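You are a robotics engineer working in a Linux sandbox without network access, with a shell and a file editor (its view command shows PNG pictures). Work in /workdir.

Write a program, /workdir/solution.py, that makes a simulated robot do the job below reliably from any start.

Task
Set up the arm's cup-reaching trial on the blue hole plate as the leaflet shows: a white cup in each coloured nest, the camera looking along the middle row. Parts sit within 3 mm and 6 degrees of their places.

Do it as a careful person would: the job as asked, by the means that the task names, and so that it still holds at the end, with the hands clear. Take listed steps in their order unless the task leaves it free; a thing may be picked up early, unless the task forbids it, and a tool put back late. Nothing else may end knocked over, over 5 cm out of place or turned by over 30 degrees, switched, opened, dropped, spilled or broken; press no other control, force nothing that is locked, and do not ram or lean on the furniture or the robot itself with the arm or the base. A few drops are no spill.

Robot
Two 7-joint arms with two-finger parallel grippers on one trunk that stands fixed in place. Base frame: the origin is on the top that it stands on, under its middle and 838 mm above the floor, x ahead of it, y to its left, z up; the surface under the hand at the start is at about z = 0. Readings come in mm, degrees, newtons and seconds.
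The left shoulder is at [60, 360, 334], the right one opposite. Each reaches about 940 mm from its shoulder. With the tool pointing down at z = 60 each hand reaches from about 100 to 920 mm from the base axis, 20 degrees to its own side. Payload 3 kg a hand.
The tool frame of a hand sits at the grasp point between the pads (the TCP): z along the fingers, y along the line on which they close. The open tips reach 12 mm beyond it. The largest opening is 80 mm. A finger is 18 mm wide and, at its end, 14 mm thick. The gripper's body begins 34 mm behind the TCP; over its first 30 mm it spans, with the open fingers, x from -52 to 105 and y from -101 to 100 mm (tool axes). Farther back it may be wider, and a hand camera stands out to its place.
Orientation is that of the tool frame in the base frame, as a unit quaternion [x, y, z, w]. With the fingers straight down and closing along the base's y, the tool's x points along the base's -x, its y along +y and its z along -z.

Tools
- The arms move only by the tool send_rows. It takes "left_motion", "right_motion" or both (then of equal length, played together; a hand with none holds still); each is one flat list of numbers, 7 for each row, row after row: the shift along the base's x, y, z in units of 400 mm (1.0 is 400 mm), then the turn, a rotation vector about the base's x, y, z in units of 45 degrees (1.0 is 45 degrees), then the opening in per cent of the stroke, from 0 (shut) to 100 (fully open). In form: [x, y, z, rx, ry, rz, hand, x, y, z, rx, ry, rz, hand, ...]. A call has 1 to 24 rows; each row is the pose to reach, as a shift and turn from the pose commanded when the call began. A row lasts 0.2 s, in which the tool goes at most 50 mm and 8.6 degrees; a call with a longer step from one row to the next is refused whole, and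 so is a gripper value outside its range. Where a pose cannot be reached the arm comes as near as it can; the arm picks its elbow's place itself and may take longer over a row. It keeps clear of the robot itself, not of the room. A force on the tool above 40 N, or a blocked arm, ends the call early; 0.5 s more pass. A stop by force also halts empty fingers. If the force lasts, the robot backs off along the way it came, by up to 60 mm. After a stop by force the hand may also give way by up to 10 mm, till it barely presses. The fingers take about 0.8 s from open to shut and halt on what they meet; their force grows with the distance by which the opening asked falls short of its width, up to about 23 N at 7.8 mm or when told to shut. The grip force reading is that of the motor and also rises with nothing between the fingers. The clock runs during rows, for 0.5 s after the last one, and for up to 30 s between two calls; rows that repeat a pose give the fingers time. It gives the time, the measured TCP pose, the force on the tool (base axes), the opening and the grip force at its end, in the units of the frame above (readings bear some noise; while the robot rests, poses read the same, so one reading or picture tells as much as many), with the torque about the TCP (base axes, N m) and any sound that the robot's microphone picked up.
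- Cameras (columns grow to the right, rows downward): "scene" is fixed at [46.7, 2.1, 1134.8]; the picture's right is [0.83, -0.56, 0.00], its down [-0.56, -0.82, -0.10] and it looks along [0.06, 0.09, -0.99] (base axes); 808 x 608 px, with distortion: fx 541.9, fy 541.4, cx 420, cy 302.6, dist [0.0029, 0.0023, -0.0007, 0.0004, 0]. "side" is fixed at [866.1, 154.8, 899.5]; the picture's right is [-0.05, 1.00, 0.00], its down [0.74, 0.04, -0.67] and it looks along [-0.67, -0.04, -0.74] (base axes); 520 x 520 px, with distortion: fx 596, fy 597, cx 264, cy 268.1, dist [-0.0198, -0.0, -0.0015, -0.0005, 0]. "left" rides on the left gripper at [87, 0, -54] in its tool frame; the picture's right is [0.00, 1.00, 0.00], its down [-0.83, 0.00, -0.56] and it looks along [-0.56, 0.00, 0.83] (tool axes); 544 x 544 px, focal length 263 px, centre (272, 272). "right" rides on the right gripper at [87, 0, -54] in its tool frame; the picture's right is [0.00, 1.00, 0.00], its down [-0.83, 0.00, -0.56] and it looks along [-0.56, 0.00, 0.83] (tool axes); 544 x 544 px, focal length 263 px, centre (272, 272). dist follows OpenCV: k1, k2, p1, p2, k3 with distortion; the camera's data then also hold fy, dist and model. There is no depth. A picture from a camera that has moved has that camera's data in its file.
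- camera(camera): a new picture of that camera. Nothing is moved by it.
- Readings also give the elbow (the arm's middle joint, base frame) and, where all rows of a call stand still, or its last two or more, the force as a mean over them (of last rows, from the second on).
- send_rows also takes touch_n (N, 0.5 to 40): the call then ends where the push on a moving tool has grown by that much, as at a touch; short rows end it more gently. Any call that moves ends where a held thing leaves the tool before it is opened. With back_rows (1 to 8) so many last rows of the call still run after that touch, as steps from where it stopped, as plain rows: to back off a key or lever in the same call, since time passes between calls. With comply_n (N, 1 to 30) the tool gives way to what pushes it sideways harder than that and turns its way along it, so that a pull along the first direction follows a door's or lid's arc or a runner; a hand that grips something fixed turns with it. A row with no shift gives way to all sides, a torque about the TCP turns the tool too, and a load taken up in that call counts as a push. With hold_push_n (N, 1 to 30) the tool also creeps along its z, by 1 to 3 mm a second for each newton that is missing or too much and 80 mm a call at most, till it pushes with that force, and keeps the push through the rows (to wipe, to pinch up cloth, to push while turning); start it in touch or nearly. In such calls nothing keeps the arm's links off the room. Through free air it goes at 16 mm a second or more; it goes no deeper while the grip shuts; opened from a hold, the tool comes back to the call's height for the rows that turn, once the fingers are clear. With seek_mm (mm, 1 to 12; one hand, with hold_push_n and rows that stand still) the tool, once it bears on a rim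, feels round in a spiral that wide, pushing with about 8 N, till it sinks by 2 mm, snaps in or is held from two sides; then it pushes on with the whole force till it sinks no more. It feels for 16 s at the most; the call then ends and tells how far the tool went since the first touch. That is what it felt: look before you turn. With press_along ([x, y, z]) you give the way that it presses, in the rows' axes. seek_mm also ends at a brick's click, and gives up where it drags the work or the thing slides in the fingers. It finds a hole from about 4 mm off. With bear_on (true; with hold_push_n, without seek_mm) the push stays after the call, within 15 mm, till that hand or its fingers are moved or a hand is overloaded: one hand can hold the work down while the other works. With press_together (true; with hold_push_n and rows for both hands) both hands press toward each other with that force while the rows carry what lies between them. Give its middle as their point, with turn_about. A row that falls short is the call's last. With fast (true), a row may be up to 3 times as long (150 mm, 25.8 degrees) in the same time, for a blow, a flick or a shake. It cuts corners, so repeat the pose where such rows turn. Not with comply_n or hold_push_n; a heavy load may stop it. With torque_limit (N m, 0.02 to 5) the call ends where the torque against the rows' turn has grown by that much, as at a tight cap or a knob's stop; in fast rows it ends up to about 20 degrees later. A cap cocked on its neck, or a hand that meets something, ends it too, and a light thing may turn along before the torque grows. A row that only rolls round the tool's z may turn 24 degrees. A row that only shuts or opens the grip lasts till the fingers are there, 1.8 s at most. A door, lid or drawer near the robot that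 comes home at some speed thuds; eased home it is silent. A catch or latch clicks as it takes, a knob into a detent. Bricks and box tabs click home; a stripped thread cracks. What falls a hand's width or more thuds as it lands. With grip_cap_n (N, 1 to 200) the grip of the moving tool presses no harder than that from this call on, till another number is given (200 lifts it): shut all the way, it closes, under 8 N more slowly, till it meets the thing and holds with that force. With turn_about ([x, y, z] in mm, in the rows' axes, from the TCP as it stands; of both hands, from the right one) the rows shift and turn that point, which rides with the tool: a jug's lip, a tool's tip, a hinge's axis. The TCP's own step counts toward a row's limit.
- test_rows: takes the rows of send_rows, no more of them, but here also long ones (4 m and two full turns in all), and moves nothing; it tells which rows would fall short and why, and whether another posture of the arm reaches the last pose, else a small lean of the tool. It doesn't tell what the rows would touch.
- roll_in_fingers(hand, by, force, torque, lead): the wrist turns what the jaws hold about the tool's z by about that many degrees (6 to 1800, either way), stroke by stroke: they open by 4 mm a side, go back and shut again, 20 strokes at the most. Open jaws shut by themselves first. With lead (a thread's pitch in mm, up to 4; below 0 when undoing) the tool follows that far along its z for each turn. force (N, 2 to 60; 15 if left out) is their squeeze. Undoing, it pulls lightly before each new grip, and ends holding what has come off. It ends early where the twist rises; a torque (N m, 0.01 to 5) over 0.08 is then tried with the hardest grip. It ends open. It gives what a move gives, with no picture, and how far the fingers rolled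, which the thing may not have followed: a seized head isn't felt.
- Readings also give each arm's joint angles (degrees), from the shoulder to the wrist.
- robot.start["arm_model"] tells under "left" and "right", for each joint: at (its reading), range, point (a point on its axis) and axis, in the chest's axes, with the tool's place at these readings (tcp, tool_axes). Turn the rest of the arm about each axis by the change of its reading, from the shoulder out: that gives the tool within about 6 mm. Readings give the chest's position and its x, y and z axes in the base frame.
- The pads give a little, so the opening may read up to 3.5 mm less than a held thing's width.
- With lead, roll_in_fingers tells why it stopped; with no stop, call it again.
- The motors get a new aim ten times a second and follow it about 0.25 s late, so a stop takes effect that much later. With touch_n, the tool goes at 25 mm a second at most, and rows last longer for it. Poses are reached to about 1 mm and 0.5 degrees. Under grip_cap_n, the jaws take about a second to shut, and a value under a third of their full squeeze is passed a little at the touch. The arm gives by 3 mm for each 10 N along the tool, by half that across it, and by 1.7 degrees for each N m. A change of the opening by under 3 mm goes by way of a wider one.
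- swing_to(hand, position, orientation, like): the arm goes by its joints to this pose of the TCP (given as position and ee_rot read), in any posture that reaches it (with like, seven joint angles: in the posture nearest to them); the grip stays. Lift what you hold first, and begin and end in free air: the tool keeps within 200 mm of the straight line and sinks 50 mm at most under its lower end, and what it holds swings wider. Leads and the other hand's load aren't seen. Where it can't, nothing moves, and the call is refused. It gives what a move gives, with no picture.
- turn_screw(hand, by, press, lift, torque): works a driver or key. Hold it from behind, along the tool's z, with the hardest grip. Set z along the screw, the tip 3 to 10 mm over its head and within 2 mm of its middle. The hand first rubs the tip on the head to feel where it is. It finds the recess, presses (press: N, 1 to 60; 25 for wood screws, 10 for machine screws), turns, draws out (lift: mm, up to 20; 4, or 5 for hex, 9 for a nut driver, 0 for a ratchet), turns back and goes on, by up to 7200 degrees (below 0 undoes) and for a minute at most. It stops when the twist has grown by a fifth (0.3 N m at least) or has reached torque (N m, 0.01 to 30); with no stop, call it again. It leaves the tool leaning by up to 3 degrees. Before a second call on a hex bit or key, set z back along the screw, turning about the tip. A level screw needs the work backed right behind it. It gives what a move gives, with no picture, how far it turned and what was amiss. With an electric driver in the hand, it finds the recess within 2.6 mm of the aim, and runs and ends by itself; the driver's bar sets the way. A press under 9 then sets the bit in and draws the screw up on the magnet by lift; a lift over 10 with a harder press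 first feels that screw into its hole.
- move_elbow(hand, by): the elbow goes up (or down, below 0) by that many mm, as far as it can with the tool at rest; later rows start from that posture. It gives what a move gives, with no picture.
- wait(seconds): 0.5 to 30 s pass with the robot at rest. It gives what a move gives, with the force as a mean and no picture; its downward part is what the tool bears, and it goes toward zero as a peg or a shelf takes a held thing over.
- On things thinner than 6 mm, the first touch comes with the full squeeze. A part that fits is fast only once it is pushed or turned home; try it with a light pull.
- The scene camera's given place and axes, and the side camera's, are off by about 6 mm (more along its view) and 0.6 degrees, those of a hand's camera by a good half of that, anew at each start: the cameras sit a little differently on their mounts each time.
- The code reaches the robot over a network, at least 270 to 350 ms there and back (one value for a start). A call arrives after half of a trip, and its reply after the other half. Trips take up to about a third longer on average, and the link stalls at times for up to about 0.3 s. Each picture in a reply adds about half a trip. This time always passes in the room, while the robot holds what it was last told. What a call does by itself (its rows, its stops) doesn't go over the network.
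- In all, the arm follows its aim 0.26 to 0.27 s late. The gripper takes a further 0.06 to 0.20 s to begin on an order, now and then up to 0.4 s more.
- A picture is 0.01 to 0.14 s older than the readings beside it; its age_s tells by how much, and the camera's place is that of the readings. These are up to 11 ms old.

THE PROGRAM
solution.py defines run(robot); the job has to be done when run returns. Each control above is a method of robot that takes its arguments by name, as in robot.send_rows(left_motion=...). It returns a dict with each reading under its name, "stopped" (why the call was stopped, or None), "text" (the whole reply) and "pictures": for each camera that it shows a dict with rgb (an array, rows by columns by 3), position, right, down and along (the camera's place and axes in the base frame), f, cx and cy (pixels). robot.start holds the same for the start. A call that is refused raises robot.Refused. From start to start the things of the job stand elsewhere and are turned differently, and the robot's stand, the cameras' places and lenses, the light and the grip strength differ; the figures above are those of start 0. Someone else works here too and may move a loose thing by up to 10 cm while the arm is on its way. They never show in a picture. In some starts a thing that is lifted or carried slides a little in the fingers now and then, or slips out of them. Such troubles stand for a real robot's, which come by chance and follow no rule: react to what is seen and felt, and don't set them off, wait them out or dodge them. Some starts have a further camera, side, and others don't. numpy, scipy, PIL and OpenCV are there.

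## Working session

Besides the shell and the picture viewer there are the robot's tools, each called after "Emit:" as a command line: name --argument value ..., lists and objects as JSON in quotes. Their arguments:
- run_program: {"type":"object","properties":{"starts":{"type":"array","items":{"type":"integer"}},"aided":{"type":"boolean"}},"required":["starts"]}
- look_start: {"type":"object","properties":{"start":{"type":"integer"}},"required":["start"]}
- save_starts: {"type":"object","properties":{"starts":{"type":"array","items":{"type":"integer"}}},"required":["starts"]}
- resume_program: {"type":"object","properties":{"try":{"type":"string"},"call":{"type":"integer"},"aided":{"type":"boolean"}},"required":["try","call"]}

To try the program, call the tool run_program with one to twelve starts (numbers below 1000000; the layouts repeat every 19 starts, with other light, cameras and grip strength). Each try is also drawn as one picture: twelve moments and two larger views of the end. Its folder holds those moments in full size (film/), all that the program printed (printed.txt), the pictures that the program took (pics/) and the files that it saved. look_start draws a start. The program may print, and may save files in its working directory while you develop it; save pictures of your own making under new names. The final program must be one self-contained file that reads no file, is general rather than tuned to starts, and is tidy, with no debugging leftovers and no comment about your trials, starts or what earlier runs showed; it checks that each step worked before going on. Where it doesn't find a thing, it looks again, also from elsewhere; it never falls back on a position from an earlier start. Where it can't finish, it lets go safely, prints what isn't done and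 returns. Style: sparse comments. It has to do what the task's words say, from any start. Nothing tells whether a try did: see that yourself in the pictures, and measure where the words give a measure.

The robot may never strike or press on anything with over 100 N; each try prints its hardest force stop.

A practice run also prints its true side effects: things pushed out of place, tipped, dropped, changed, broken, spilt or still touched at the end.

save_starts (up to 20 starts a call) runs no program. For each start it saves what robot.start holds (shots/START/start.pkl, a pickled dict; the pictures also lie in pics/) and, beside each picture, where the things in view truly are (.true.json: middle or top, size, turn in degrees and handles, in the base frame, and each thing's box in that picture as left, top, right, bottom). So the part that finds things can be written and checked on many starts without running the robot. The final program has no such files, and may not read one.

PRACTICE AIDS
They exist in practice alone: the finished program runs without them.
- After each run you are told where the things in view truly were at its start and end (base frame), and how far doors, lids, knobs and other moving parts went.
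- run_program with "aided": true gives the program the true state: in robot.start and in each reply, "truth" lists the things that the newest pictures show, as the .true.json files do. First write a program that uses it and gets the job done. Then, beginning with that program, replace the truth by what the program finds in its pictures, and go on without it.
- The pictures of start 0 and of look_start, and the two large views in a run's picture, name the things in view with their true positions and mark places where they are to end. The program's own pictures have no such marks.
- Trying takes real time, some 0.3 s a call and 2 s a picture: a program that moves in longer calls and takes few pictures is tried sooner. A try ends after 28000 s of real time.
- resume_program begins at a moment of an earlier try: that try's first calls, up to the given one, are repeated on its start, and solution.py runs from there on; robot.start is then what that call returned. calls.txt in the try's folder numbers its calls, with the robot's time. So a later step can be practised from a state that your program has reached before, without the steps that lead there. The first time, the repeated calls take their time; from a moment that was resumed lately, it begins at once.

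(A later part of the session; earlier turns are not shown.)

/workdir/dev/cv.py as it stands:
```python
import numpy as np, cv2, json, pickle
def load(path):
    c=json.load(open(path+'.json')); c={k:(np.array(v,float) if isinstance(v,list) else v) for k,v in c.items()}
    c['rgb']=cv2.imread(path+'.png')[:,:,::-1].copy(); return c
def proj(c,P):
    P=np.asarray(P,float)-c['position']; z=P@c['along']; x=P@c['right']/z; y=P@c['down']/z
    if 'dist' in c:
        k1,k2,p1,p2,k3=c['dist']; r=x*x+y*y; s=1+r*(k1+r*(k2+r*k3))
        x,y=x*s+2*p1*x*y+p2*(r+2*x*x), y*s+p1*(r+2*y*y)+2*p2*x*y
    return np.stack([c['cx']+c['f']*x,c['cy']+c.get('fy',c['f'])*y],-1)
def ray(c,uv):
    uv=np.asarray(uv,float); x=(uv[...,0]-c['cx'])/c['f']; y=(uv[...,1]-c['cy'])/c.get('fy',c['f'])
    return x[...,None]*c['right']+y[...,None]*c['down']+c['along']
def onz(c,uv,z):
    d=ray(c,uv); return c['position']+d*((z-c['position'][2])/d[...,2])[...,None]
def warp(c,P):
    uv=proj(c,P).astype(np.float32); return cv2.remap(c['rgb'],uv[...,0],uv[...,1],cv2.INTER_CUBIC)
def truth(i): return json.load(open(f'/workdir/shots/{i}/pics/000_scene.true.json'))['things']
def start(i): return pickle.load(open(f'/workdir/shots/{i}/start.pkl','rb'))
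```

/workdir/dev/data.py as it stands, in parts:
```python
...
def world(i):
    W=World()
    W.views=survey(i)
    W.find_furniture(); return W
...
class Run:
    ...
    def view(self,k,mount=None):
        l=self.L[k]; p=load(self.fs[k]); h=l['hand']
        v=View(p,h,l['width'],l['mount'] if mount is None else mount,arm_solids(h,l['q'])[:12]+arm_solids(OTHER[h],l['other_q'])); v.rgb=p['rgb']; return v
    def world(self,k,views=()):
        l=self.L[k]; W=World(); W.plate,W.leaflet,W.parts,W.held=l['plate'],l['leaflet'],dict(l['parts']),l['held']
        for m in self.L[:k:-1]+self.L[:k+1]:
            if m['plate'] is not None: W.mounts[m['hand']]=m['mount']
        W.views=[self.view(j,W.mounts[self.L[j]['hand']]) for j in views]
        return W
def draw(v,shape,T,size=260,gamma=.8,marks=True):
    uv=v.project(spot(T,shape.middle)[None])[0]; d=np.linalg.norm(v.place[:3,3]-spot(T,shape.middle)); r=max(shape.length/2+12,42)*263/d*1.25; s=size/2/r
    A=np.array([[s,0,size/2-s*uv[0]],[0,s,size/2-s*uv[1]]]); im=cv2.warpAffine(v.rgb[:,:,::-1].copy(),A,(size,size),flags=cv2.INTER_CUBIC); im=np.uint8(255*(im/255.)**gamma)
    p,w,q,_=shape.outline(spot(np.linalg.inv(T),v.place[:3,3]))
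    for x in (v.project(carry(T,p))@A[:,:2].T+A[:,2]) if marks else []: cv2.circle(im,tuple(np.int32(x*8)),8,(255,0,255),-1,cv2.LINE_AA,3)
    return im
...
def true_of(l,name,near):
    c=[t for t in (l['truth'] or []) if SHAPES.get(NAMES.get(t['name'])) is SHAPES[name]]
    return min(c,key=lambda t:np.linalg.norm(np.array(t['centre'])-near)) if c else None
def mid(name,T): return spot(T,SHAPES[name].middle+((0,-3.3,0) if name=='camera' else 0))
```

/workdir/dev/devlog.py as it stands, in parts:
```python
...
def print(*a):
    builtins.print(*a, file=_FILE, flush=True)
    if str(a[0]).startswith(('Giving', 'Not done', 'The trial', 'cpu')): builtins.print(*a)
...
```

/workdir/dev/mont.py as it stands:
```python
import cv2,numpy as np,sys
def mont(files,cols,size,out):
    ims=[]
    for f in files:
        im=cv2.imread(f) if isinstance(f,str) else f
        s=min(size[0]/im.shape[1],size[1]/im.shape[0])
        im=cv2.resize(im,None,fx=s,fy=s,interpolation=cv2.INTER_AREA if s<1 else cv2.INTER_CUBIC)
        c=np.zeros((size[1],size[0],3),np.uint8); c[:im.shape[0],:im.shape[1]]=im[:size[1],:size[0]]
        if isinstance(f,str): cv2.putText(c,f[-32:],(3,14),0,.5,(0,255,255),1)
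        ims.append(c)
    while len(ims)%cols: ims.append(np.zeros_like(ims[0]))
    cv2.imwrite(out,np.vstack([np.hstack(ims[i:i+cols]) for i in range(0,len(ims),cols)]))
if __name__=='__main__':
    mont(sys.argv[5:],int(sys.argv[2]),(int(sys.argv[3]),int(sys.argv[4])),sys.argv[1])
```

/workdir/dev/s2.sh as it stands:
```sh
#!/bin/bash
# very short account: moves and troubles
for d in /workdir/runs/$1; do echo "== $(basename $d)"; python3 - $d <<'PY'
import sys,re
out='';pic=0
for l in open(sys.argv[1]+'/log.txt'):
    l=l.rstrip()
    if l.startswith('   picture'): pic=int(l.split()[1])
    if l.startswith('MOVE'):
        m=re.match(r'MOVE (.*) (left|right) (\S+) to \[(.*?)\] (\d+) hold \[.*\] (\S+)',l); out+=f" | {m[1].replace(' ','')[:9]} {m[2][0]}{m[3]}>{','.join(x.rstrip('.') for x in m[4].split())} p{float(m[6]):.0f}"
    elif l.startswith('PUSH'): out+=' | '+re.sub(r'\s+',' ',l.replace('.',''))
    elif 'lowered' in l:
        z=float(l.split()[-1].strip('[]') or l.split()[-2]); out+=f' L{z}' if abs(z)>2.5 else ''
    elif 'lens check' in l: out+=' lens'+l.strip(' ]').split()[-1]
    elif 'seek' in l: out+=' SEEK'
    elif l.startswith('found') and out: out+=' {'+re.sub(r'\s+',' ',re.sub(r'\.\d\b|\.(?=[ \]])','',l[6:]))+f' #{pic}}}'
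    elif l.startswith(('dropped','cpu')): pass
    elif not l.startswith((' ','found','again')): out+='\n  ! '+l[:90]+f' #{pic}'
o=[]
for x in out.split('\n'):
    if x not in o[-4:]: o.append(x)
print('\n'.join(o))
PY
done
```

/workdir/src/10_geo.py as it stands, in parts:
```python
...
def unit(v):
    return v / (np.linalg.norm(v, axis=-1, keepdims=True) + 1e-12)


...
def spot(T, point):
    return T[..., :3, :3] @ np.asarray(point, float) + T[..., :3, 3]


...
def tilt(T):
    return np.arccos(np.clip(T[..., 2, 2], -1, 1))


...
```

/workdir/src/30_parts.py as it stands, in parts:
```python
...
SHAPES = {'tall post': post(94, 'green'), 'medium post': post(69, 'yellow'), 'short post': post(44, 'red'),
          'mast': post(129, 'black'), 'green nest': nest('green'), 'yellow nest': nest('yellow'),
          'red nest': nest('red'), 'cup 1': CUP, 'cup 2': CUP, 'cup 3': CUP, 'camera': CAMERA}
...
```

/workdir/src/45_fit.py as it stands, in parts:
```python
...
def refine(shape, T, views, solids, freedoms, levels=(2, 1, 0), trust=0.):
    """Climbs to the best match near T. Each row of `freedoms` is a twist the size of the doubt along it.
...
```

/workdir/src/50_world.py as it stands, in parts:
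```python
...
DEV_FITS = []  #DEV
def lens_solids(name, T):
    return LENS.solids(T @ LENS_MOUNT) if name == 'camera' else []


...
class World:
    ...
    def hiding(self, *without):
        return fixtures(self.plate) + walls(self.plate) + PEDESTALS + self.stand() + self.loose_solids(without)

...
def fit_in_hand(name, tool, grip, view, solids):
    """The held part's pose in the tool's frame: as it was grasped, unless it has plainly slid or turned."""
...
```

Emit:
run_program --starts '[192,198,204,205,206,207]' --aided true

```text
start 192: the program ran to its end; ended at 472 s after 218 calls; force stops 0; side effects: none; picture: runs/026_start192/film.png
truly, at the start (base frame, mm): short post middle [76.0, -132.0, 22.0], turned 164.0 degrees; red cup nest middle [169.0, 100.0, 15.0], turned -14.0 degrees; white trial cup middle [73.0, 205.0, 25.0], turned 48.0 degrees; medium post middle [192.0, -81.0, 35.0], turned -43.0 degrees; yellow cup nest middle [422.0, 41.0, 14.0], turned -150.0 degrees; white trial cup middle [310.0, 371.0, 25.0], turned 6.0 degrees; tall post middle [123.0, -60.0, 47.0], turned -69.0 degrees; green cup nest middle [508.0, 291.0, 15.0], turned 119.0 degrees; white trial cup middle [292.0, 272.0, 25.0], turned 157.0 degrees; camera mast middle [415.0, -215.0, 69.0], turned -90.0 degrees; white trial camera middle [429.0, 172.0, 39.0], turned -70.0 degrees; leaflet middle [609.0, -5.0, 133.0], turned -82.0 degrees
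truly, at the end (base frame, mm): short post middle [255.0, -45.0, 26.0], turned -166.0 degrees; red cup nest middle [255.0, -45.0, 49.0], turned 32.0 degrees; white trial cup middle [255.0, -45.0, 79.0], turned 124.0 degrees; medium post middle [365.0, 10.0, 39.0], turned 2.0 degrees; yellow cup nest middle [365.0, 10.0, 74.0], turned -178.0 degrees; white trial cup middle [365.0, -100.0, 129.0], turned -84.0 degrees; tall post middle [365.0, -100.0, 51.0], turned -10.0 degrees; green cup nest middle [365.0, -100.0, 99.0], turned 59.0 degrees; white trial cup middle [365.0, 10.0, 104.0], turned 97.0 degrees; camera mast middle [310.0, 120.0, 69.0], turned -76.0 degrees; white trial camera middle [310.0, 117.0, 158.0], turned -3.0 degrees
truly, parts that move: tester lid clamp turns from 0 (shut) to 90 (open) degrees: 90 at the start, 90 to 90 on the way, 90 at the end; cell camera head turns from -90 (shut) to 90 (open) degrees: 0 at the start, 0 to 0 on the way, 0 at the end; cell camera lens turns from -15 (shut) to 60 (open) degrees: -0.1 at the start, -0.1 to -0.1 on the way, -0.1 at the end; tester lid turns from 0 (shut) to 100 (open) degrees: -0 at the start, -0 to -0 on the way, -0 at the end; sprung pin bed slides from 0 (shut) to 1 (open) mm: -0 at the start, -0 to -0 on the way, -0 at the end
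The trial is set up.
cpu 104

start 198: the program ran to its end; ended at 730 s after 318 calls; force stops 0; side effects: none; picture: runs/026_start198/film.png
truly, at the start (base frame, mm): short post middle [347.0, -251.0, 22.0], turned 157.0 degrees; red cup nest middle [347.0, 198.0, 14.0], turned -72.0 degrees; white trial cup middle [476.0, 279.0, 25.0], turned 102.0 degrees; medium post middle [162.0, 18.0, 35.0], turned 26.0 degrees; yellow cup nest middle [512.0, 369.0, 15.0], turned 67.0 degrees; white trial cup middle [430.0, 189.0, 25.0], turned -60.0 degrees; tall post middle [177.0, 78.0, 47.0], turned 6.0 degrees; green cup nest middle [210.0, -90.0, 14.0], turned -111.0 degrees; white trial cup middle [412.0, 364.0, 25.0], turned 116.0 degrees; camera mast middle [415.0, -215.0, 69.0], turned -90.0 degrees; white trial camera middle [453.0, 84.0, 21.0], turned 102.0 degrees; leaflet middle [618.0, -68.0, 133.0], turned -80.0 degrees; camera lead middle [802.0, 521.0, 19.0]; cell camera head middle [877.0, 431.0, 123.0], turned to 0.0 degrees (shut -90.0, open 90.0); ferrite bead middle [797.0, 539.0, -43.0], turned -90.0 degrees; cell camera middle [876.0, 452.0, 87.0], turned -90.0 degrees
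truly, at the end (base frame, mm): short post middle [255.0, -45.0, 26.0], turned 157.0 degrees; red cup nest middle [255.0, -45.0, 49.0], turned 18.0 degrees; white trial cup middle [365.0, 11.0, 104.0], turned 96.0 degrees; medium post middle [365.0, 10.0, 39.0], turned 101.0 degrees; yellow cup nest middle [365.0, 10.0, 74.0], turned 67.0 degrees; white trial cup middle [254.0, -46.0, 79.0], turned -90.0 degrees; tall post middle [365.0, -100.0, 51.0], turned 66.0 degrees; green cup nest middle [365.0, -100.0, 99.0], turned -123.0 degrees; white trial cup middle [365.0, -99.0, 129.0], turned 71.0 degrees; camera mast middle [310.0, 120.0, 69.0], turned -75.0 degrees; white trial camera middle [310.0, 117.0, 158.0], turned 1.0 degrees
truly, parts that move: cell camera head turns from -90 (shut) to 90 (open) degrees: 0 at the start, 0 to 0 on the way, 0 at the end; tester lid clamp turns from 0 (shut) to 90 (open) degrees: 90 at the start, 90 to 90 on the way, 90 at the end; tester lid turns from 0 (shut) to 100 (open) degrees: -0 at the start, -0 to -0 on the way, -0 at the end
The trial is set up.
cpu 176

start 204: the program ran to its end; ended at 651 s after 278 calls; force stops 0; side effects: none; picture: runs/026_start204/film.png
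truly, at the start (base frame, mm): short post middle [441.0, 61.0, 22.0], turned 174.0 degrees; red cup nest middle [425.0, -62.0, 15.0], turned 34.0 degrees; white trial cup middle [418.0, 356.0, 25.0], turned 94.0 degrees; medium post middle [187.0, -33.0, 35.0], turned -177.0 degrees; yellow cup nest middle [263.0, 305.0, 15.0], turned -112.0 degrees; white trial cup middle [332.0, 388.0, 25.0], turned -179.0 degrees; tall post middle [449.0, -327.0, 47.0], turned -143.0 degrees; green cup nest middle [132.0, -131.0, 15.0], turned -156.0 degrees; white trial cup middle [48.0, 205.0, 25.0], turned -9.0 degrees; camera mast middle [415.0, -215.0, 69.0], turned -90.0 degrees; white trial camera middle [263.0, 168.0, 39.0], turned -58.0 degrees; leaflet middle [579.0, 10.0, 133.0], turned -90.0 degrees
truly, at the end (base frame, mm): short post middle [255.0, -45.0, 26.0], turned -112.0 degrees; red cup nest middle [255.0, -45.0, 49.0], turned -124.0 degrees; white trial cup middle [366.0, 10.0, 104.0], turned 20.0 degrees; medium post middle [365.0, 10.0, 39.0], turned -148.0 degrees; yellow cup nest middle [365.0, 10.0, 74.0], turned -111.0 degrees; white trial cup middle [365.0, -100.0, 129.0], turned 136.0 degrees; tall post middle [365.0, -100.0, 51.0], turned -37.0 degrees; green cup nest middle [365.0, -100.0, 99.0], turned -141.0 degrees; white trial cup middle [256.0, -44.0, 79.0], turned 66.0 degrees; camera mast middle [310.0, 120.0, 69.0], turned 0.0 degrees; white trial camera middle [310.0, 117.0, 158.0], turned 0.0 degrees
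truly, parts that move: tester lid clamp turns from 0 (shut) to 90 (open) degrees: 90 at the start, 90 to 90 on the way, 90 at the end; cell camera lens turns from -15 (shut) to 60 (open) degrees: -0.1 at the start, -0.1 to -0.1 on the way, -0.1 at the end; cell camera head turns from -90 (shut) to 90 (open) degrees: 0 at the start, 0 to 0 on the way, 0 at the end; tester lid turns from 0 (shut) to 100 (open) degrees: -0 at the start, -0 to -0 on the way, -0 at the end; sprung pin bed slides from 0 (shut) to 1 (open) mm: -0 at the start, -0 to -0 on the way, -0 at the end
The trial is set up.
cpu 145

start 205: the program ran to its end; ended at 558 s after 250 calls; force stops 0; side effects: none; picture: runs/026_start205/film.png
truly, at the start (base frame, mm): short post middle [236.0, -269.0, 22.0], turned 74.0 degrees; red cup nest middle [160.0, -21.0, 15.0], turned 171.0 degrees; white trial cup middle [254.0, 321.0, 25.0], turned -80.0 degrees; medium post middle [75.0, -41.0, 35.0], turned -62.0 degrees; yellow cup nest middle [419.0, 279.0, 14.0], turned -168.0 degrees; white trial cup middle [425.0, 72.0, 25.0], turned 94.0 degrees; tall post middle [448.0, -106.0, 47.0], turned 81.0 degrees; green cup nest middle [254.0, 189.0, 15.0], turned -7.0 degrees; white trial cup middle [103.0, 95.0, 25.0], turned 118.0 degrees; camera mast middle [415.0, -215.0, 69.0], turned -90.0 degrees; white trial camera middle [171.0, 78.0, 24.0], turned 90.0 degrees; leaflet middle [606.0, -25.0, 133.0], turned -85.0 degrees; cell camera head middle [877.0, 431.0, 123.0], turned to 0.0 degrees (shut -90.0, open 90.0); cell camera lens middle [898.0, 406.0, 132.0], turned to -0.1 degrees (shut -15.0, open 60.0); cell camera middle [876.0, 452.0, 87.0], turned -90.0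 degrees; camera lead middle [802.0, 521.0, 19.0]
truly, at the end (base frame, mm): short post middle [255.0, -45.0, 26.0], turned 74.0 degrees; red cup nest middle [254.0, -45.0, 49.0], turned -131.0 degrees; white trial cup middle [366.0, -100.0, 129.0], turned -50.0 degrees; medium post middle [365.0, 10.0, 39.0], turned -47.0 degrees; yellow cup nest middle [365.0, 11.0, 74.0], turned -155.0 degrees; white trial cup middle [255.0, -45.0, 79.0], turned 79.0 degrees; tall post middle [365.0, -100.0, 51.0], turned 126.0 degrees; green cup nest middle [365.0, -100.0, 99.0], turned -97.0 degrees; white trial cup middle [365.0, 10.0, 104.0], turned 88.0 degrees; camera mast middle [310.0, 120.0, 69.0], turned 0.0 degrees; white trial camera middle [310.0, 116.0, 158.0], turned 1.0 degrees
truly, parts that move: cell camera head turns from -90 (shut) to 90 (open) degrees: 0 at the start, 0 to 0 on the way, 0 at the end; cell camera lens turns from -15 (shut) to 60 (open) degrees: -0.1 at the start, -0.1 to -0.1 on the way, -0.1 at the end; tester lid clamp turns from 0 (shut) to 90 (open) degrees: 90 at the start, 90 to 90 on the way, 90 at the end; tester lid turns from 0 (shut) to 100 (open) degrees: -0 at the start, -0 to -0 on the way, -0 at the end; sprung pin bed slides from 0 (shut) to 1 (open) mm: -0 at the start, -0 to -0 on the way, -0 at the end
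The trial is set up.
cpu 110

start 206: the program ran to its end; ended at 777 s after 327 calls; force stops 0; side effects: none; picture: runs/026_start206/film.png
truly, at the start (base frame, mm): short post middle [263.0, -139.0, 22.0], turned 125.0 degrees; red cup nest middle [175.0, -117.0, 15.0], turned -129.0 degrees; white trial cup middle [104.0, 83.0, 25.0], turned -151.0 degrees; medium post middle [448.0, -277.0, 35.0], turned -162.0 degrees; yellow cup nest middle [409.0, 174.0, 14.0], turned 92.0 degrees; white trial cup middle [84.0, 209.0, 25.0], turned -65.0 degrees; tall post middle [450.0, -66.0, 13.0], turned 87.0 degrees; green cup nest middle [500.0, 305.0, 15.0], turned -116.0 degrees; white trial cup middle [382.0, 334.0, 25.0], turned -97.0 degrees; camera mast middle [415.0, -215.0, 69.0], turned -90.0 degrees; white trial camera middle [233.0, 311.0, 23.0], turned -8.0 degrees; leaflet middle [621.0, -49.0, 133.0], turned -98.0 degrees; cell camera head middle [877.0, 431.0, 123.0], turned to 0.0 degrees (shut -90.0, open 90.0); cell camera lens middle [898.0, 406.0, 132.0], turned to -0.1 degrees (shut -15.0, open 60.0)
truly, at the end (base frame, mm): short post middle [255.0, -45.0, 26.0], turned 94.0 degrees; red cup nest middle [256.0, -45.0, 49.0], turned -159.0 degrees; white trial cup middle [256.0, -45.0, 79.0], turned -136.0 degrees; medium post middle [365.0, 10.0, 39.0], turned -161.0 degrees; yellow cup nest middle [365.0, 10.0, 74.0], turned 125.0 degrees; white trial cup middle [366.0, -100.0, 129.0], turned -95.0 degrees; tall post middle [365.0, -100.0, 51.0], turned 15.0 degrees; green cup nest middle [365.0, -100.0, 99.0], turned -86.0 degrees; white trial cup middle [366.0, 10.0, 104.0], turned -142.0 degrees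; camera mast middle [310.0, 120.0, 69.0], turned -73.0 degrees; white trial camera middle [310.0, 117.0, 158.0], turned 1.0 degrees
truly, parts that move: cell camera head turns from -90 (shut) to 90 (open) degrees: 0 at the start, 0 to 0 on the way, 0 at the end; cell camera lens turns from -15 (shut) to 60 (open) degrees: -0.1 at the start, -0.1 to -0.1 on the way, -0.1 at the end; tester lid clamp turns from 0 (shut) to 90 (open) degrees: 90 at the start, 90 to 90 on the way, 90 at the end; tester lid turns from 0 (shut) to 100 (open) degrees: -0 at the start, -0 to -0 on the way, -0 at the end
The trial is set up.
cpu 164

start 207: the program ran to its end; ended at 571 s after 242 calls; force stops 0; side effects: none; picture: runs/026_start207/film.png
truly, at the start (base frame, mm): short post middle [116.0, -60.0, 22.0], turned 61.0 degrees; red cup nest middle [413.0, 312.0, 15.0], turned -129.0 degrees; white trial cup middle [272.0, 317.0, 25.0], turned -38.0 degrees; medium post middle [443.0, -155.0, 35.0], turned -67.0 degrees; yellow cup nest middle [387.0, 399.0, 15.0], turned 156.0 degrees; white trial cup middle [117.0, 43.0, 25.0], turned 178.0 degrees; tall post middle [356.0, -159.0, 47.0], turned -15.0 degrees; green cup nest middle [418.0, 35.0, 14.0], turned 164.0 degrees; white trial cup middle [503.0, 313.0, 25.0], turned 150.0 degrees; camera mast middle [415.0, -215.0, 69.0], turned -90.0 degrees; white trial camera middle [418.0, 159.0, 24.0], turned 175.0 degrees; leaflet middle [618.0, -44.0, 133.0], turned -98.0 degrees
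truly, at the end (base frame, mm): short post middle [255.0, -45.0, 26.0], turned 61.0 degrees; red cup nest middle [255.0, -45.0, 49.0], turned -144.0 degrees; white trial cup middle [367.0, 10.0, 104.0], turned -22.0 degrees; medium post middle [365.0, 10.0, 39.0], turned -37.0 degrees; yellow cup nest middle [366.0, 10.0, 74.0], turned -95.0 degrees; white trial cup middle [256.0, -44.0, 79.0], turned -152.0 degrees; tall post middle [365.0, -100.0, 51.0], turned 30.0 degrees; green cup nest middle [365.0, -100.0, 99.0], turned -176.0 degrees; white trial cup middle [364.0, -101.0, 129.0], turned 120.0 degrees; camera mast middle [310.0, 120.0, 69.0], turned -75.0 degrees; white trial camera middle [310.0, 117.0, 158.0], turned 1.0 degrees
truly, parts that move: tester lid clamp turns from 0 (shut) to 90 (open) degrees: 90 at the start, 90 to 90 on the way, 90 at the end; tester lid turns from 0 (shut) to 100 (open) degrees: -0 at the start, -0 to -0 on the way, -0 at the end; sprung pin bed slides from 0 (shut) to 1 (open) mm: -0 at the start, -0 to -0 on the way, -0 at the end; cell camera head turns from -90 (shut) to 90 (open) degrees: 0 at the start, 0 to 0 on the way, 0 at the end; cell camera lens turns from -15 (shut) to 60 (open) degrees: -0.1 at the start, -0.1 to -0.1 on the way, -0.1 at the end
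The trial is set up.
cpu 134
```

```bash
cd /workdir/dev; ./s2.sh '026*'; ls ../runs/026_start198 | head -20; grep -h "in hand" ../runs/026*/log.txt | awk '$4>1.4*$3 || $3<.3'
```

```text
== 026_start192
 | tallpost l0.9>365,-100,4 p0 | mediumpos l0.3>365,10,4 p0 | shortpost l1.4>255,-45,4 p10 | mast l1.2>310,120,4 p0 | rednest l1.8>255,-45,34 p20 | yellownes l1.8>365,10,59 p10 | greennest l1.6>365,-100,84 p0 | camera l1.7>310,120,119 p10 lens-2.51 | cup3 r3.5>255,-45,54 p20 | cup2 r1.2>365,10,79 p0 | cup1 r1.7>365,-100,104 p10
  ! The trial is set up. #51
== 026_start198
 | tallpost l1.1>365,-100,4 p10 | mediumpos l0.6>365,10,4 p0 | shortpost l1.9>255,-45,4 p0 | mast l1.2>310,120,4 p0 | rednest l4.7>255,-45,34 p30
  ! the red nest did not come up #21 {red nest 0.64 [338 192 13] 34 #30} | PUSH red nest right [378 194 35] [-92 0 0] 150 | rednest r7.1>255,-45,34 p40 | yellownes l2.2>365,10,59 p10 | greennest l2.3>365,-100,84 p30 | camera l5.6>310,120,119 p70 lens-118. | camera l1.8>310,120,119 p10 lens2.51 | cup1 l1.2>255,-45,54 p0 | cup2 l0.9>365,10,79 p0
  ! the fingers did not close on the cup 2 as they should #61 {cup 2 0.65 [520 230 25 ] 0 #70} | cup2 r1.5>365,10,79 p0 | cup3 r1.7>365,-100,104 p10
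  ! The trial is set up. #85
== 026_start204
 | rednest l1.5>274,-215,4 p10
  ! the hand met something on its way to the red nest #9 {red nest 0.68 [442 -11 14] 34 #18} | tallpost r0.9>365,-100,4 p10 | mediumpos r0.7>365,10,4 p0 | shortpost r1.6>255,-45,4 p0 | mast r1.0>310,120,4 p10 | PUSH red nest left [453 30 32] [ -33 -123 0] 00 | rednest l6.4>255,-45,34 p30 | yellownes r2.6>365,10,59 p10 | greennest r2.1>365,-100,84 p30 | camera r2.4>310,120,119 p30 lens-0.01 | cup3 r2.7>255,-45,54 p20 | cup1 r1.5>365,10,79 p10 | cup2 r1.7>365,-100,104 p10
  ! The trial is set up. #71
== 026_start205
 | tallpost l0.9>364,-100,4 p0 | mediumpos l4.4>365,10,4 p20 | shortpost l1.5>255,-45,4 p10 | mast l1.3>310,120,4 p0 | rednest l1.4>255,-45,34 p10 | yellownes l2.4>365,10,59 p30 | greennest r2.4>365,-100,84 p10 | camera l7.5>310,120,119 p80 lens13.52 | camera r1.8>310,120,119 p0 lens1.98 | cup2 r1.2>255,-45,54 p10 | cup1 r1.1>365,10,79 p10 | cup3 r2.1>365,-100,104 p20
  ! The trial is set up. #55
== 026_start206
 | tallpost l2.0>264,25,31 p90 | tallpost l5.8>366,-100,4 p40 | mediumpos l1.0>366,10,4 p0 | shortpost l1.6>255,-45,4 p0 | mast l1.2>311,120,4 p0 | rednest l1.5>255,-45,34 p0 | yellownes l2.3>365,10,59 p30 | greennest l1.6>365,-100,84 p10 | camera r8.2>348,-375,24 p110 | camera r6.7>311,120,119 p70 SEEK L15.0 SEEK L14.9 SEEK L14.9 L-5.7 | camera l5.8>311,120,119 p70 lens60. | camera r2.1>311,120,119 p0 lens1. | cup1 r1.3>255,-45,54 p10 | cup2 r1.4>365,10,79 p0 | cup3 r2.6>365,-100,104 p20
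  ! The trial is set up. #76
== 026_start207
 | tallpost l1.0>365,-100,4 p10 | mediumpos l0.8>365,10,4 p10 | shortpost l1.4>255,-45,4 p10 | mast l1.2>310,120,4 p0 | rednest l1.6>255,-45,34 p10 | yellownes l2.0>365,10,59 p10
  ! the left arm took another posture #23 | yellownes l2.3>365,10,59 p10
  ! the yellow nest did not come up #24 {yellow nest 0.71 [385 399 14] 0 #33} {medium post 0.38 [364 10 38] 0 #33} | yellownes r2.6>365,10,59 p20 | greennest r2.6>365,-100,84 p10 | camera l8.0>310,120,119 p80
  ! REFUSED [135.  20. -96. 127. -16. 104.  59.] [ 86.  16. -14. 137. -44.  97. -22.] it found #40 lens0.99 | cup1 l2.1>255,-45,54 p20 | cup2 l2.0>365,10,79 p30 | cup3 l1.0>365,-100,104 p0
  ! The trial is set up. #61
calls.txt
film
film.png
log.pkl
log.txt
pics
printed.txt
solution.py
   in hand 0.27 0.52 [-3.8  0.   4.3] [-0.4  0.5 -0.1]
   in hand 0.3 0.43 [0. 0. 0.] [0. 0. 0.]
   in hand 0.24 0.51 [-0.5  0.   4.3] [-0.  -0.4  0. ]
```

View /workdir/runs/026_start206/film.png

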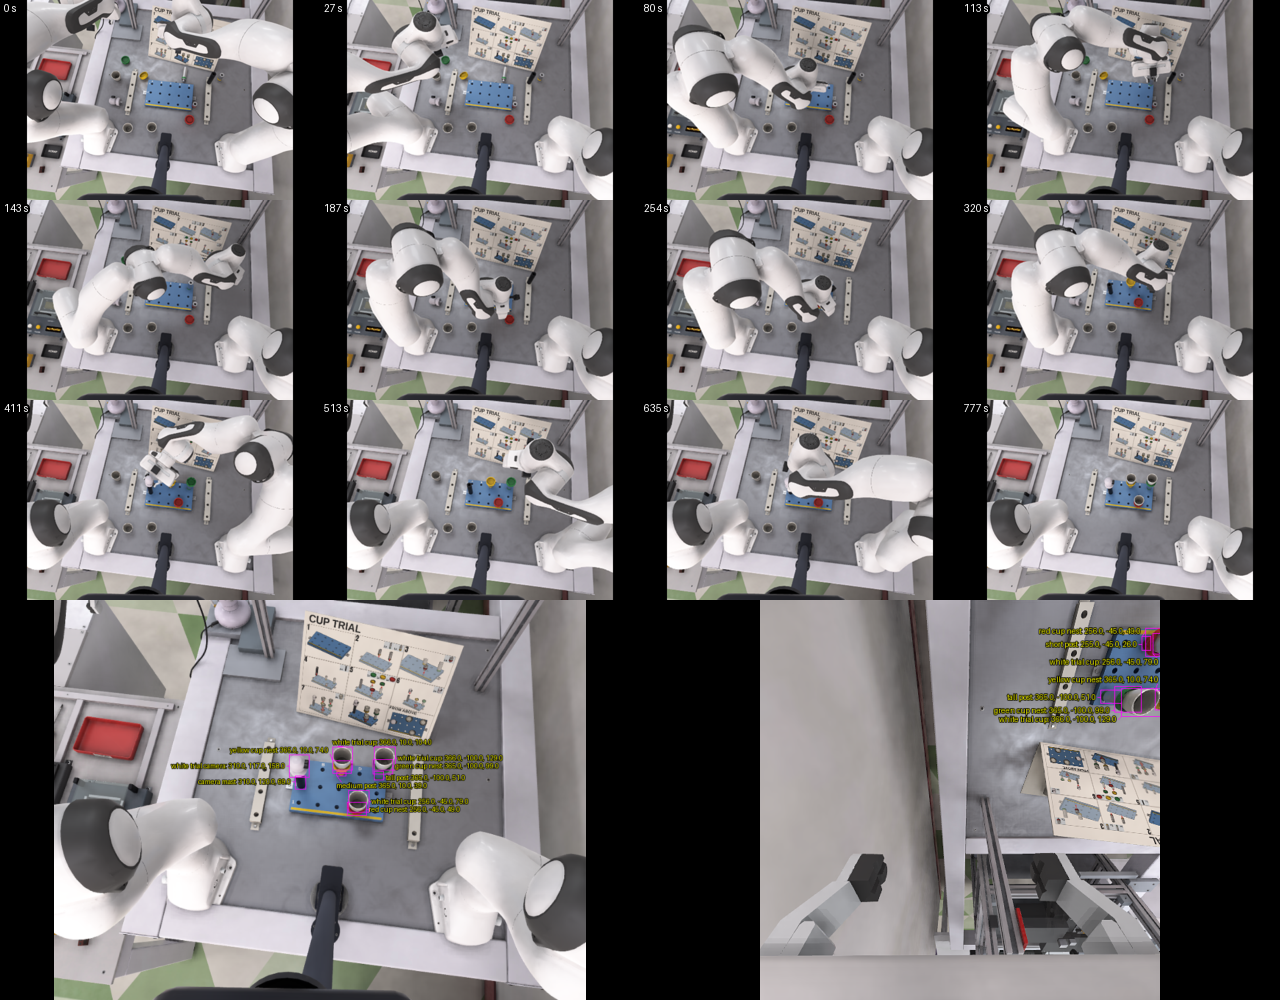

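```bash
cd /workdir/runs; awk '/MOVE camera right 6.7/,/MOVE camera left/' 026_start206/log.txt | cut -c1-190 | head -60; echo; awk '/MOVE yellow nest left 2.0/,/MOVE yellow nest right/' 026_start207/log.txt | grep -v "picture\|again" | cut -c1-170 | head -34
```

```text
MOVE camera right 6.7 to [311. 120. 119.] 24 hold [-5. -4. 25.] 70.0 open 59.6
  389s right swing  at [ 399.6 -362.5   93.6] off [ 0.3 -0.4 -0. ] 0.2 w 59.9 F [0.3, 0.3, 0.7] 
  390s right rows  at [ 399.6 -362.5   93.4] off [ 0.3 -0.4 -0.2] 0.1 w 59.9 F [0.2, -0.9, 0.0] 
   picture 36 [310.47   9.55   0.  ] [ 1.3  0.6 -0.9]
   track camera 0.5 [-0.8 -0.4  0. ] <--
  394s right rows touch at [ 371.9 -369.7   28.8] off [-0.2 -0.1 -0.4] 0.2 w 59.9 F [0.2, 0.1, 0.0] 
  396s right rows grip_ at [ 371.8 -369.6   28.9] off [-0.3  0.  -0.3] 0.2 w 44.6 F [0.9, -0.1, -0.4] 
  398s right rows  at [ 372.1 -370.    88.4] off [-0.  -0.4 -0.8] 0.2 w 44.6 F [0.3, -1.0, -0.5] 
  402s right swing  at [ 396.4 -143.6  205.7] off [ 0.1 -0.1  0.4] 0.3 w 44.6 F [-0.6, -0.6, -2.0] 
  404s right swing  at [315.9 116.2 204.1] off [ 0.  -0.1  0.5] 0.2 w 44.6 F [0.3, -0.6, -1.0] 
   picture 37 [310.47   9.55   0.  ] [ 1.3  0.6 -0.9]
   in hand 0.27 0.52 [-3.8  0.   4.3] [-0.4  0.5 -0.1]
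  408s right rows touch at [320.4 113.2 159.3] off [-0.1 -0.1 -0. ] 0.3 w 44.6 F [-0.7, -0.4, -0.9] 
  411s right rows hold_ press at [320.2 113.7 156.2] off [-0.3  0.4 -3.1] 0.2 w 44.6 F [1.1, -1.1, 6.1] 
  428s right rows hold_ seek_ press at [319.3 113.4 156.3] off [-1.2  0.1 -3. ] 0.8 w 44.6 F [1.1, -0.4, 5.1] 
   lowered [-1.2  0.1 15. ]
  430s right rows  at [318.3 112.7 193.4] off [-1.  -0.7 -2.9] 0.9 w 44.6 F [0.3, -0.8, -0.5] 
  432s right swing  at [321.8 122.6 200.7] off [-0.2  0.4 -0.6] 0.4 w 44.6 F [-0.2, 0.7, -0.8] 
   picture 38 [310.47   9.55   0.  ] [ 1.3  0.6 -0.9]
   in hand 0.52 0.54 [0. 0. 0.] [0. 0. 0.]
  436s right rows touch at [321.6 122.4 159.8] off [-0.4  0.2  0.5] 0.3 w 44.6 F [0.2, 0.1, -0.7] 
  439s right rows hold_ press at [321.6 123.2 156.3] off [-0.4  1.  -3. ] 0.3 w 44.6 F [0.1, -0.9, 4.3] 
  456s right rows hold_ seek_ press at [321.2 122.4 156.2] off [-0.8  0.2 -3.1] 0.9 w 44.6 F [-0.2, 0.7, 7.8] 
   lowered [-0.8  0.2 14.9]
  457s right rows  at [320.6 121.2 193. ] off [-0.6 -1.2 -3.2] 0.7 w 44.6 F [-0.2, -0.3, -0.5] 
  460s right swing  at [320.8 112.9 201. ] off [ 0.3 -0.4 -0.3] 0.1 w 44.6 F [-0.6, 0.1, -1.1] 
   picture 39 [310.47   9.55   0.  ] [ 1.3  0.6 -0.9]
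   in hand 0.5 0.5 [-0.  0.  0.] [-0.2 -0.  -0.1]
  463s right rows touch at [321.1 114.2 160.5] off [0.6 0.9 1.2] 0.0 w 44.6 F [-0.3, -0.2, 0.1] 
  464s right rows touch at [321.  112.9 158.8] off [1.1 0.5 0.7] 0.1 w 44.6 F [-0.4, 0.5, -0.8] 
  465s right rows touch at [319.7 113.  159.7] off [0.3 0.3 1. ] 0.0 w 44.6 F [-0.1, 0.0, 0.4] 
  466s right rows touch at [321.3 113.2 158.7] off [1.1 0.2 0.4] 0.0 w 44.6 F [-0.4, 0.1, -0.5] 
  470s right rows hold_ press at [321.9 114.  156.3] off [ 1.7  1.  -2. ] 0.2 w 44.6 F [-0.3, -0.5, 6.8] 
  486s right rows hold_ seek_ press at [321.  113.9 156.2] off [ 0.8  0.9 -2.1] 0.5 w 44.6 F [0.7, 0.1, 5.3] 
   lowered [ 0.5  0.6 14.9]
  488s right rows  at [320.6 114.3 194.1] off [-0.4  0.4 -2.1] 0.5 w 44.6 F [0.0, 0.3, -0.6] 
  492s right swing  at [ 342.1 -114.2  226.4] off [ 0.3 -0.3  0.3] 0.4 w 44.6 F [-0.3, 0.0, -0.2] 
  495s right swing  at [ 294.6 -290.7   94.9] off [-0.1 -0.3  0.1] 0.2 w 44.6 F [0.2, 0.3, -1.0] 
   picture 40 [310.47   9.55   0.  ] [ 1.3  0.6 -0.9]
   in hand 0.5 0.55 [-0.  0.  0.] [ 0.4 -0.   0.1]
  499s right rows touch at [ 294.2 -290.2   39.8] off [-0.5  0.2  1. ] 0.2 w 44.6 F [-0.1, -1.1, -1.1] 
  500s right rows touch at [ 293.9 -290.2   38.9] off [-1.3  0.5  1.1] 0.2 w 44.6 F [0.1, 0.1, -1.3] 
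  501s right rows touch at [ 294.7 -290.2   38.6] off [-1.3  0.7  0.9] 0.2 w 44.6 F [-0.4, -1.2, -0.2] 
  504s right rows hold_ press at [ 295.5 -290.2   29.1] off [-0.5  0.7 -8.6] 0.3 w 44.6 F [0.0, -0.3, 3.7] 
   lowered [ 0.8  0.2 -5.7]
  506s right rows grip_ at [ 295.5 -290.2   29.1] off [0. 0. 0.] 0.1 w 59.6 F [0.1, 0.3, 0.0] 
  508s right rows  at [ 321.7 -290.9   91.7] off [-0.2 -0.7 -2.2] 0.0 w 59.6 F [-0.2, 0.3, 0.3] 
   picture 41 [310.47   9.55   0.  ] [ 1.3  0.6 -0.9]
   track camera 0.52 [-1.1  1.   0. ] <--
  513s right swing  at [ 355.4 -135.6  302. ] off [ 0.4 -0.6 -0. ] 0.1 w 59.6 F [0.8, -0.2, -0.1] 
  514s right rows  at [ 355.3 -135.5  301.9] off [ 0.3 -0.5 -0.1] 0.2 w 79.7 F [0.0, -0.8, -0.5] 
   picture 42 [310.47   9.56   0.  ] [ 1.7  0.6 -1. ]
  517s right swing  at [ 370.  -270.1  302.1] off [ 0.  -0.1  0.1] 0.3 w 79.7 F [-0.4, 0.1, 0.1] 
   picture 43 [310.47   9.56   0.  ] [ 1.5  0.7 -1.1]
  520s right swing  at [ 265.3 -135.3  301.8] off [ 0.3 -0.3 -0.2] 0.2 w 79.7 F [-0.1, -0.1, -0.3] 
   picture 44 [310.47   9.56   0.  ] [ 1.5  0.6 -1.1]
  524s right swing  at [219.7  45.  302.2] off [-0.3  0.   0.2] 0.3 w 79.7 F [0.3, -0.3, 0.4] 
   picture 45 [310.47   9.57   0.  ] [ 1.2  0.7 -1.2]
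  528s right swing  at [ 394.9 -494.4  552.8] off [0.7 0.6 0.2] 0.3 w 79.7 F [-0.5, -0.4, -0.7] 
  532s left swing  at [354.9  89.7 301.7] off [-0.1 -0.3 -0.3] 0.2 w 79.6 F [0.2, -0.1, -0.2] 

MOVE yellow nest left 2.0 to [365.  10.  59.] 24 hold [ 0.  0. 22.] 10.0 open 66
  230s left swing  at [268.6 -43.9 174.5] off [ 0.2 -0.   0.5] 0.1 w 79.6 F [-0.1, -0.6, 0.5] 
  233s left swing  at [389.5 411.1  90.7] off [-0.2  0.3  0.3] 0.0 w 79.6 F [-0.3, 0.4, -0.2] 
the left arm took another posture
  235s left rows  at [388.5 411.3 210.9] off [-1.   0.2  0.2] 0.1 w 79.6 F [-0.3, -0.3, -0.2] 
MOVE yellow nest left 2.3 to [365.  10.  59.] 24 hold [ 0.  0. 22.] 10.0 open 66
  242s left swing  at [390.2 387.3  91. ] off [ 0.5 -0.   0.6] 0.2 w 79.6 F [0.5, 0.0, -0.2] 
  243s left rows  at [390.1 387.4  91. ] off [0.4 0.1 0.6] 0.2 w 65.7 F [-0.3, 0.0, 0.3] 
   track cup 2 0.48 [ 0.1 -0.4  0. ] 
   track yellow nest 0.62 [0.2 0.  0. ] <--
  247s left rows touch at [387.1 400.2  21.7] off [0.3 1.1 0.2] 0.2 w 65.7 F [0.8, -0.6, -0.1] 
  249s left rows grip_ at [387.1 400.1  21.7] off [0.3 1.  0.2] 0.2 w 51.2 F [0.0, -0.2, 0.8] 
  251s left rows  at [386.1 399.   82.4] off [-0.7 -0.1  0.9] 0.1 w 0.1 F [-0.5, 0.2, -0.1] stopped in row 6 (left hand): the held thing left the tool; 
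the yellow nest did not come up
  253s left rows grip_ at [386.1 399.   82.3] off [ 0.   0.  -0.1] 0.1 w 66.3 F [-0.2, 0.6, -0.9] 
  255s left rows  at [386.6 397.7 203.2] off [ 0.5 -1.3  0.9] 0.3 w 66.3 F [-0.7, -0.7, -0.1] 
  257s left swing  at [355.   89.5 302.6] off [ 0.  -0.5  0.6] 0.3 w 66.3 F [0.8, -0.5, -0.5] 
  259s left rows  at [355.2  89.9 302.3] off [ 0.2 -0.1  0.3] 0.2 w 80.2 F [-0.3, 0.2, 0.1] 
  261s left swing  at [400.2 270.7 302.4] off [0.2 0.7 0.4] 0.4 w 80.2 F [0.6, -0.2, 0.7] 
  264s left swing  at [354.7 440.1 301.7] off [-0.3  0.1 -0.3] 0.5 w 80.2 F [0.6, 0.9, 0.3] 
  267s left swing  at [264.8 270.5 301.9] off [-0.2  0.5 -0.1] 0.2 w 80.2 F [-0.4, -0.4, 0.1] 
  271s left swing  at [260.1 150.1 301.8] off [ 0.1  0.1 -0.2] 0.2 w 80.2 F [0.2, 0.2, -0.4] 
  274s left swing  at [394.4 495.1 552.7] off [0.2 0.1 0.1] 0.3 w 80.2 F [-0.8, 0.0, -0.2] 
  278s right swing  at [ 354.5 -135.1  302.1] off [-0.5 -0.1  0.1] 0.1 w 80.0 F [0.2, 0.8, 0.3] 
  281s right swing  at [ 369.9 -270.   302. ] off [-0.1  0.   0. ] 0.2 w 80.0 F [-0.2, 0.1, 1.7] 
  284s right swing  at [ 264.7 -134.7  301.9] off [-0.3  0.3 -0.1] 0.2 w 80.0 F [0.5, 0.5, 0.1] 
  288s right swing  at [220.2  44.9 301.6] off [ 0.2 -0.1 -0.4] 0.2 w 80.0 F [-0.9, 0.4, -0.5] 
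found yellow nest 0.71 [385.7 399.5  14.5] 0.0
found medium post 0.38 [364.8  10.6  38.5] 0.0
MOVE yellow nest right 2.6 to [365.  10.  59.] 24 hold [ 0.  0. 25.] 20.0 open 66
```

```bash
cd /workdir/dev; export OMP_NUM_THREADS=1 OPENBLAS_NUM_THREADS=1; cat > w1.py <<'E'
from data import *
R=Run(sys.argv[1]); ims=[]
for k in map(int,sys.argv[2:]):
    l=R.L[k]; n=l['held']; T0=l['tool']@l['grip']; t=true_of(l,n,mid(n,T0)); W=R.world(k); v=R.view(k)
    T=l['tool']@fit_in_hand(n,l['tool'],l['grip'],v,W.hiding())
    e=lambda T:(l['tool'][:3,:3].T@(spot(T,SHAPES[n].middle)+(T[:3,:3]@[0,-3.3,0] if n=='camera' else 0)-t['centre']),round(np.degrees(tilt(T))-t['tilt'],1))
    print(k,n,e(T0),e(T),DEV_FITS,l['mount'][:3,3],np.degrees(Rot.from_matrix(l['mount'][:3,:3]).as_rotvec()))
    ims+=[draw(v,SHAPES[n],T0,400,marks=False),draw(v,SHAPES[n],T0,400),draw(v,SHAPES[n],T,400)]
cv2.imwrite('/tmp/w1.png',np.vstack([np.hstack(ims[i:i+3]) for i in range(0,len(ims),3)]))
E
python3 w1.py 026_start206 37
```

```text
37 camera (array([ 0.94, -0.3 ,  0.1 ]), np.float64(0.2)) (array([-3.05, -0.31,  4.71]), np.float64(0.8)) [np.float64(0.2716675418596185), np.float64(0.5159263966075692)] [ 1.28  0.56 -0.93] [ 0.04 -0.05  0.22]
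```

View /tmp/w1.png

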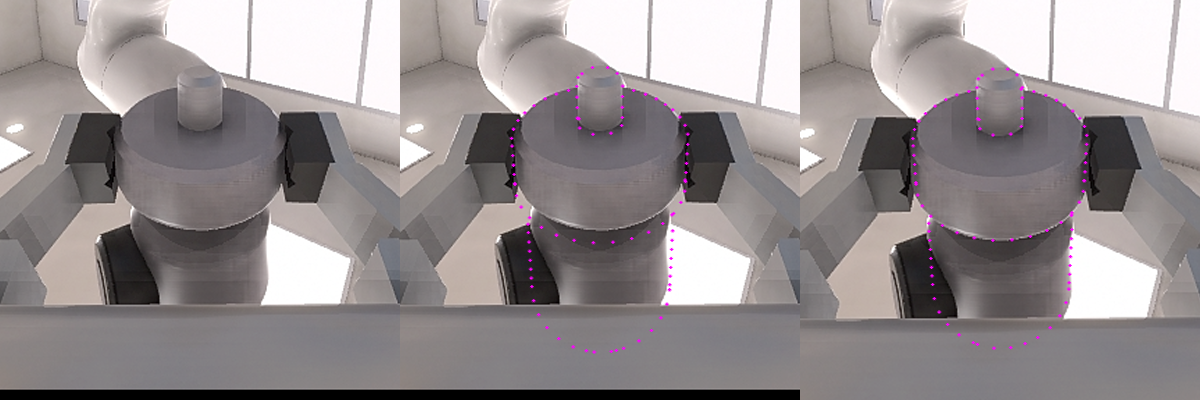

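```bash
cd /workdir/dev; export OMP_NUM_THREADS=1 OPENBLAS_NUM_THREADS=1
cat > v21.py <<'E'
"""in-hand free fit in sight coordinates against truth"""
from data import *
rows=[]
for d in sorted(sum([glob.glob('/workdir/runs/'+p) for p in sys.argv[2:]],[])):
    if not os.path.exists(d+'/log.pkl'): continue
    R=Run(os.path.basename(d))
    if len(R.fs)!=len(R.L): continue
    for k,l in enumerate(R.L):
        n=l['held']
        if not n or not l['truth'] or (k and R.L[k-1]['held']): continue
        T0=l['tool']@l['grip']; t=true_of(l,n,mid(n,T0))
        if t is None or np.degrees(tilt(T0))>15: continue
        c=lambda T:spot(T,SHAPES[n].middle)+(T[:3,:3]@[0,-3.3,0] if n=='camera' else 0)
        if np.linalg.norm(c(T0)-t['centre'])>2.5: continue
        W=R.world(k); v=R.view(k); s=unit(l['tool'][:3,3]-v.place[:3,3]); y=l['tool'][:3,1]; u=np.cross(y,s)
        F=np.array([np.r_[s*3,0,0,0],np.r_[y,0,0,0],np.r_[u,0,0,0],np.r_[0,0,0,y]])
        T,sc=refine(SHAPES[n],T0,[v],W.hiding()+lens_solids(n,T0),F,(1,0,0),.002)
        rows.append((os.path.basename(d),l['hand'],k,n,np.array([s,y,u])@(c(T)-t['centre']),sc,l['mount'][:3,3],v.optics[0]))
pickle.dump(rows,open(sys.argv[1],'wb'))
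E
(python3 v21.py /tmp/a3.pkl '01[68]_*' '02[01]_*' & python3 v21.py /tmp/b3.pkl '02[2-6]_*'; wait)
cat > v22.py <<'E'
import pickle,sys,numpy as np,collections
np.set_printoptions(suppress=True,precision=1,linewidth=200)
rows=sum([pickle.load(open(f,'rb')) for f in sys.argv[1:]],[])
K={}
for kind in ('post','mast','nest','camera','cup'):
    E=np.array([x[4] for x in rows if kind in x[3]]); K[kind]=np.median(E,0); print(kind,len(E),np.median(E,0),E.std(0))
G=collections.defaultdict(list)
for x in rows: G[x[0],x[1]].append(x)
res=[];M=[]
for g,r in G.items():
    E=np.array([x[4]-K[next(k for k in K if k in x[3])] for x in r])
    if len(r)>3: res+=list(E-E.mean(0)); M.append([*E.mean(0),*r[-1][6],r[-1][7]])
M=np.array(M); print('within',np.std(res,0),'between',M.std(0)); print(np.corrcoef(M.T)[:3].round(2).tolist()); print('mount mean',M.mean(0))
E
python3 v22.py /tmp/a3.pkl /tmp/b3.pkl
```

```text
post 122 [ 0.8 -0.   0. ] [1.1 0.4 0.5]
mast 38 [1.7 0.1 0. ] [1.  0.5 0.8]
nest 119 [ 1.3  0.  -0.1] [0.7 0.5 0.5]
camera 61 [ 0.4 -0.1  0.2] [1.2 0.5 0.5]
cup 110 [ 1.   0.  -0.2] [0.6 0.5 0.4]
within [0.8 0.4 0.5] between [0.4 0.3 0.3 1.8 2.  4.5 0. ]
[[1.0, 0.35, 0.19, 0.04, -0.11, -0.31, nan], [0.35, 1.0, 0.18, 0.04, -0.32, -0.05, nan], [0.19, 0.18, 1.0, 0.14, -0.07, -0.24, nan]]
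mount mean [ -0.    0.    0.   -0.1  -0.3   0.9 263. ]
numpy/lib/_function_base_impl.py:3065: RuntimeWarning: invalid value encountered in divide
  c /= stddev[:, None]
numpy/lib/_function_base_impl.py:3066: RuntimeWarning: invalid value encountered in divide
  c /= stddev[None, :]
```

```bash
cd /workdir/dev; python3 - <<'E'
import pickle,numpy as np
np.set_printoptions(suppress=True,precision=1,linewidth=200)
rows=sum([pickle.load(open(f,'rb')) for f in ('/tmp/a3.pkl','/tmp/b3.pkl')],[])
for x in rows:
    if x[0]=='026_start206' and x[1]=='right' or abs(x[4][0]-1)>2.4: print(x[:4],x[4],round(x[5],2),x[6])
E
cat > w2.py <<'E'
from data import *
R=Run(sys.argv[1]); k=int(sys.argv[2]); l=R.L[k]; n=l['held']; T=l['tool']@l['grip']; v=R.view(k)
print(l['grip'], true_of(l,n,mid(n,T)), T)
im=draw(v,SHAPES[n],T,900,.7)
cv2.imwrite('/tmp/w1.png',im[100:800,150:750])
E
python3 w2.py 026_start206 37
```

```text
('016_start10', 'left', 25, 'medium post') [-1.8 -0.4 -1.2] 0.6 [-0.2  4.1 -2.5]
('016_start10', 'right', 34, 'mast') [3.7 0.5 0.2] 0.59 [ 3.9 -1.4 -0.2]
('016_start11', 'left', 19, 'mast') [3.7 1.  0.6] 0.6 [ 1.5 -1.4  0.2]
('016_start8', 'left', 16, 'short post') [ 3.7 -0.3  0.1] 0.61 [-3.9 -0.8 -6.5]
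('022_start116', 'left', 77, 'mast') [ 3.5 -0.3  2.5] 0.66 [ 2.8 -6.6  2.9]
('022_start123', 'right', 70, 'medium post') [-2.2  0.2 -1.7] 0.62 [ 1.3  2.3 -0.5]
('023_start118', 'right', 16, 'short post') [ 3.6 -0.4  0.4] 0.6 [-0.6 -0.9  3. ]
('023_start124', 'left', 16, 'medium post') [-2.4  1.1 -0.2] 0.64 [0.3 0.6 2.4]
('023_start124', 'left', 40, 'camera') [-2.5 -0.7 -0.1] 0.57 [-0.3  0.1  2.2]
('025_start159', 'left', 13, 'medium post') [-1.9  0.3 -0. ] 0.54 [-1.6  0.5 -0. ]
('025_start163', 'right', 25, 'yellow nest') [-2.1 -0.1  0.8] 0.71 [-0.9  1.2 -0.7]
('026_start204', 'right', 29, 'mast') [3.6 0.2 0.7] 0.58 [-0.  -0.6 -1. ]
('026_start206', 'right', 37, 'camera') [ 5.  -0.4  2.3] 0.5 [ 1.3  0.6 -0.9]
('026_start206', 'right', 56, 'camera') [0.7 0.2 1.1] 0.46 [ 0.1  1.8 -2.6]
('026_start206', 'right', 60, 'cup 1') [ 0.2 -0.7 -0.6] 0.42 [ 1.   1.9 -2.7]
('026_start206', 'right', 63, 'cup 2') [ 0.2  0.8 -0.1] 0.5 [ 1.7  2.  -2.6]
('026_start206', 'right', 66, 'cup 3') [ 2.   0.8 -0.1] 0.48 [ 1.8  2.  -2.6]
[[-0.3  -0.16 -0.94 21.  ]
 [-0.48  0.88 -0.    0.  ]
 [ 0.83  0.45 -0.34 14.27]
 [ 0.    0.    0.    1.  ]] {'name': 'white trial camera', 'centre': [313.0, 121.0, 219.0], 'size': [46.0, 52.0, 77.0], 'yaw': 122.0, 'tilt': 0, 'foot_top_z': [181.0, 258.0]} [[ -0.5   -0.87  -0.   310.66]
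 [  0.87  -0.5    0.   119.46]
 [ -0.    -0.     1.   179.47]
 [  0.     0.     0.     1.  ]]
```

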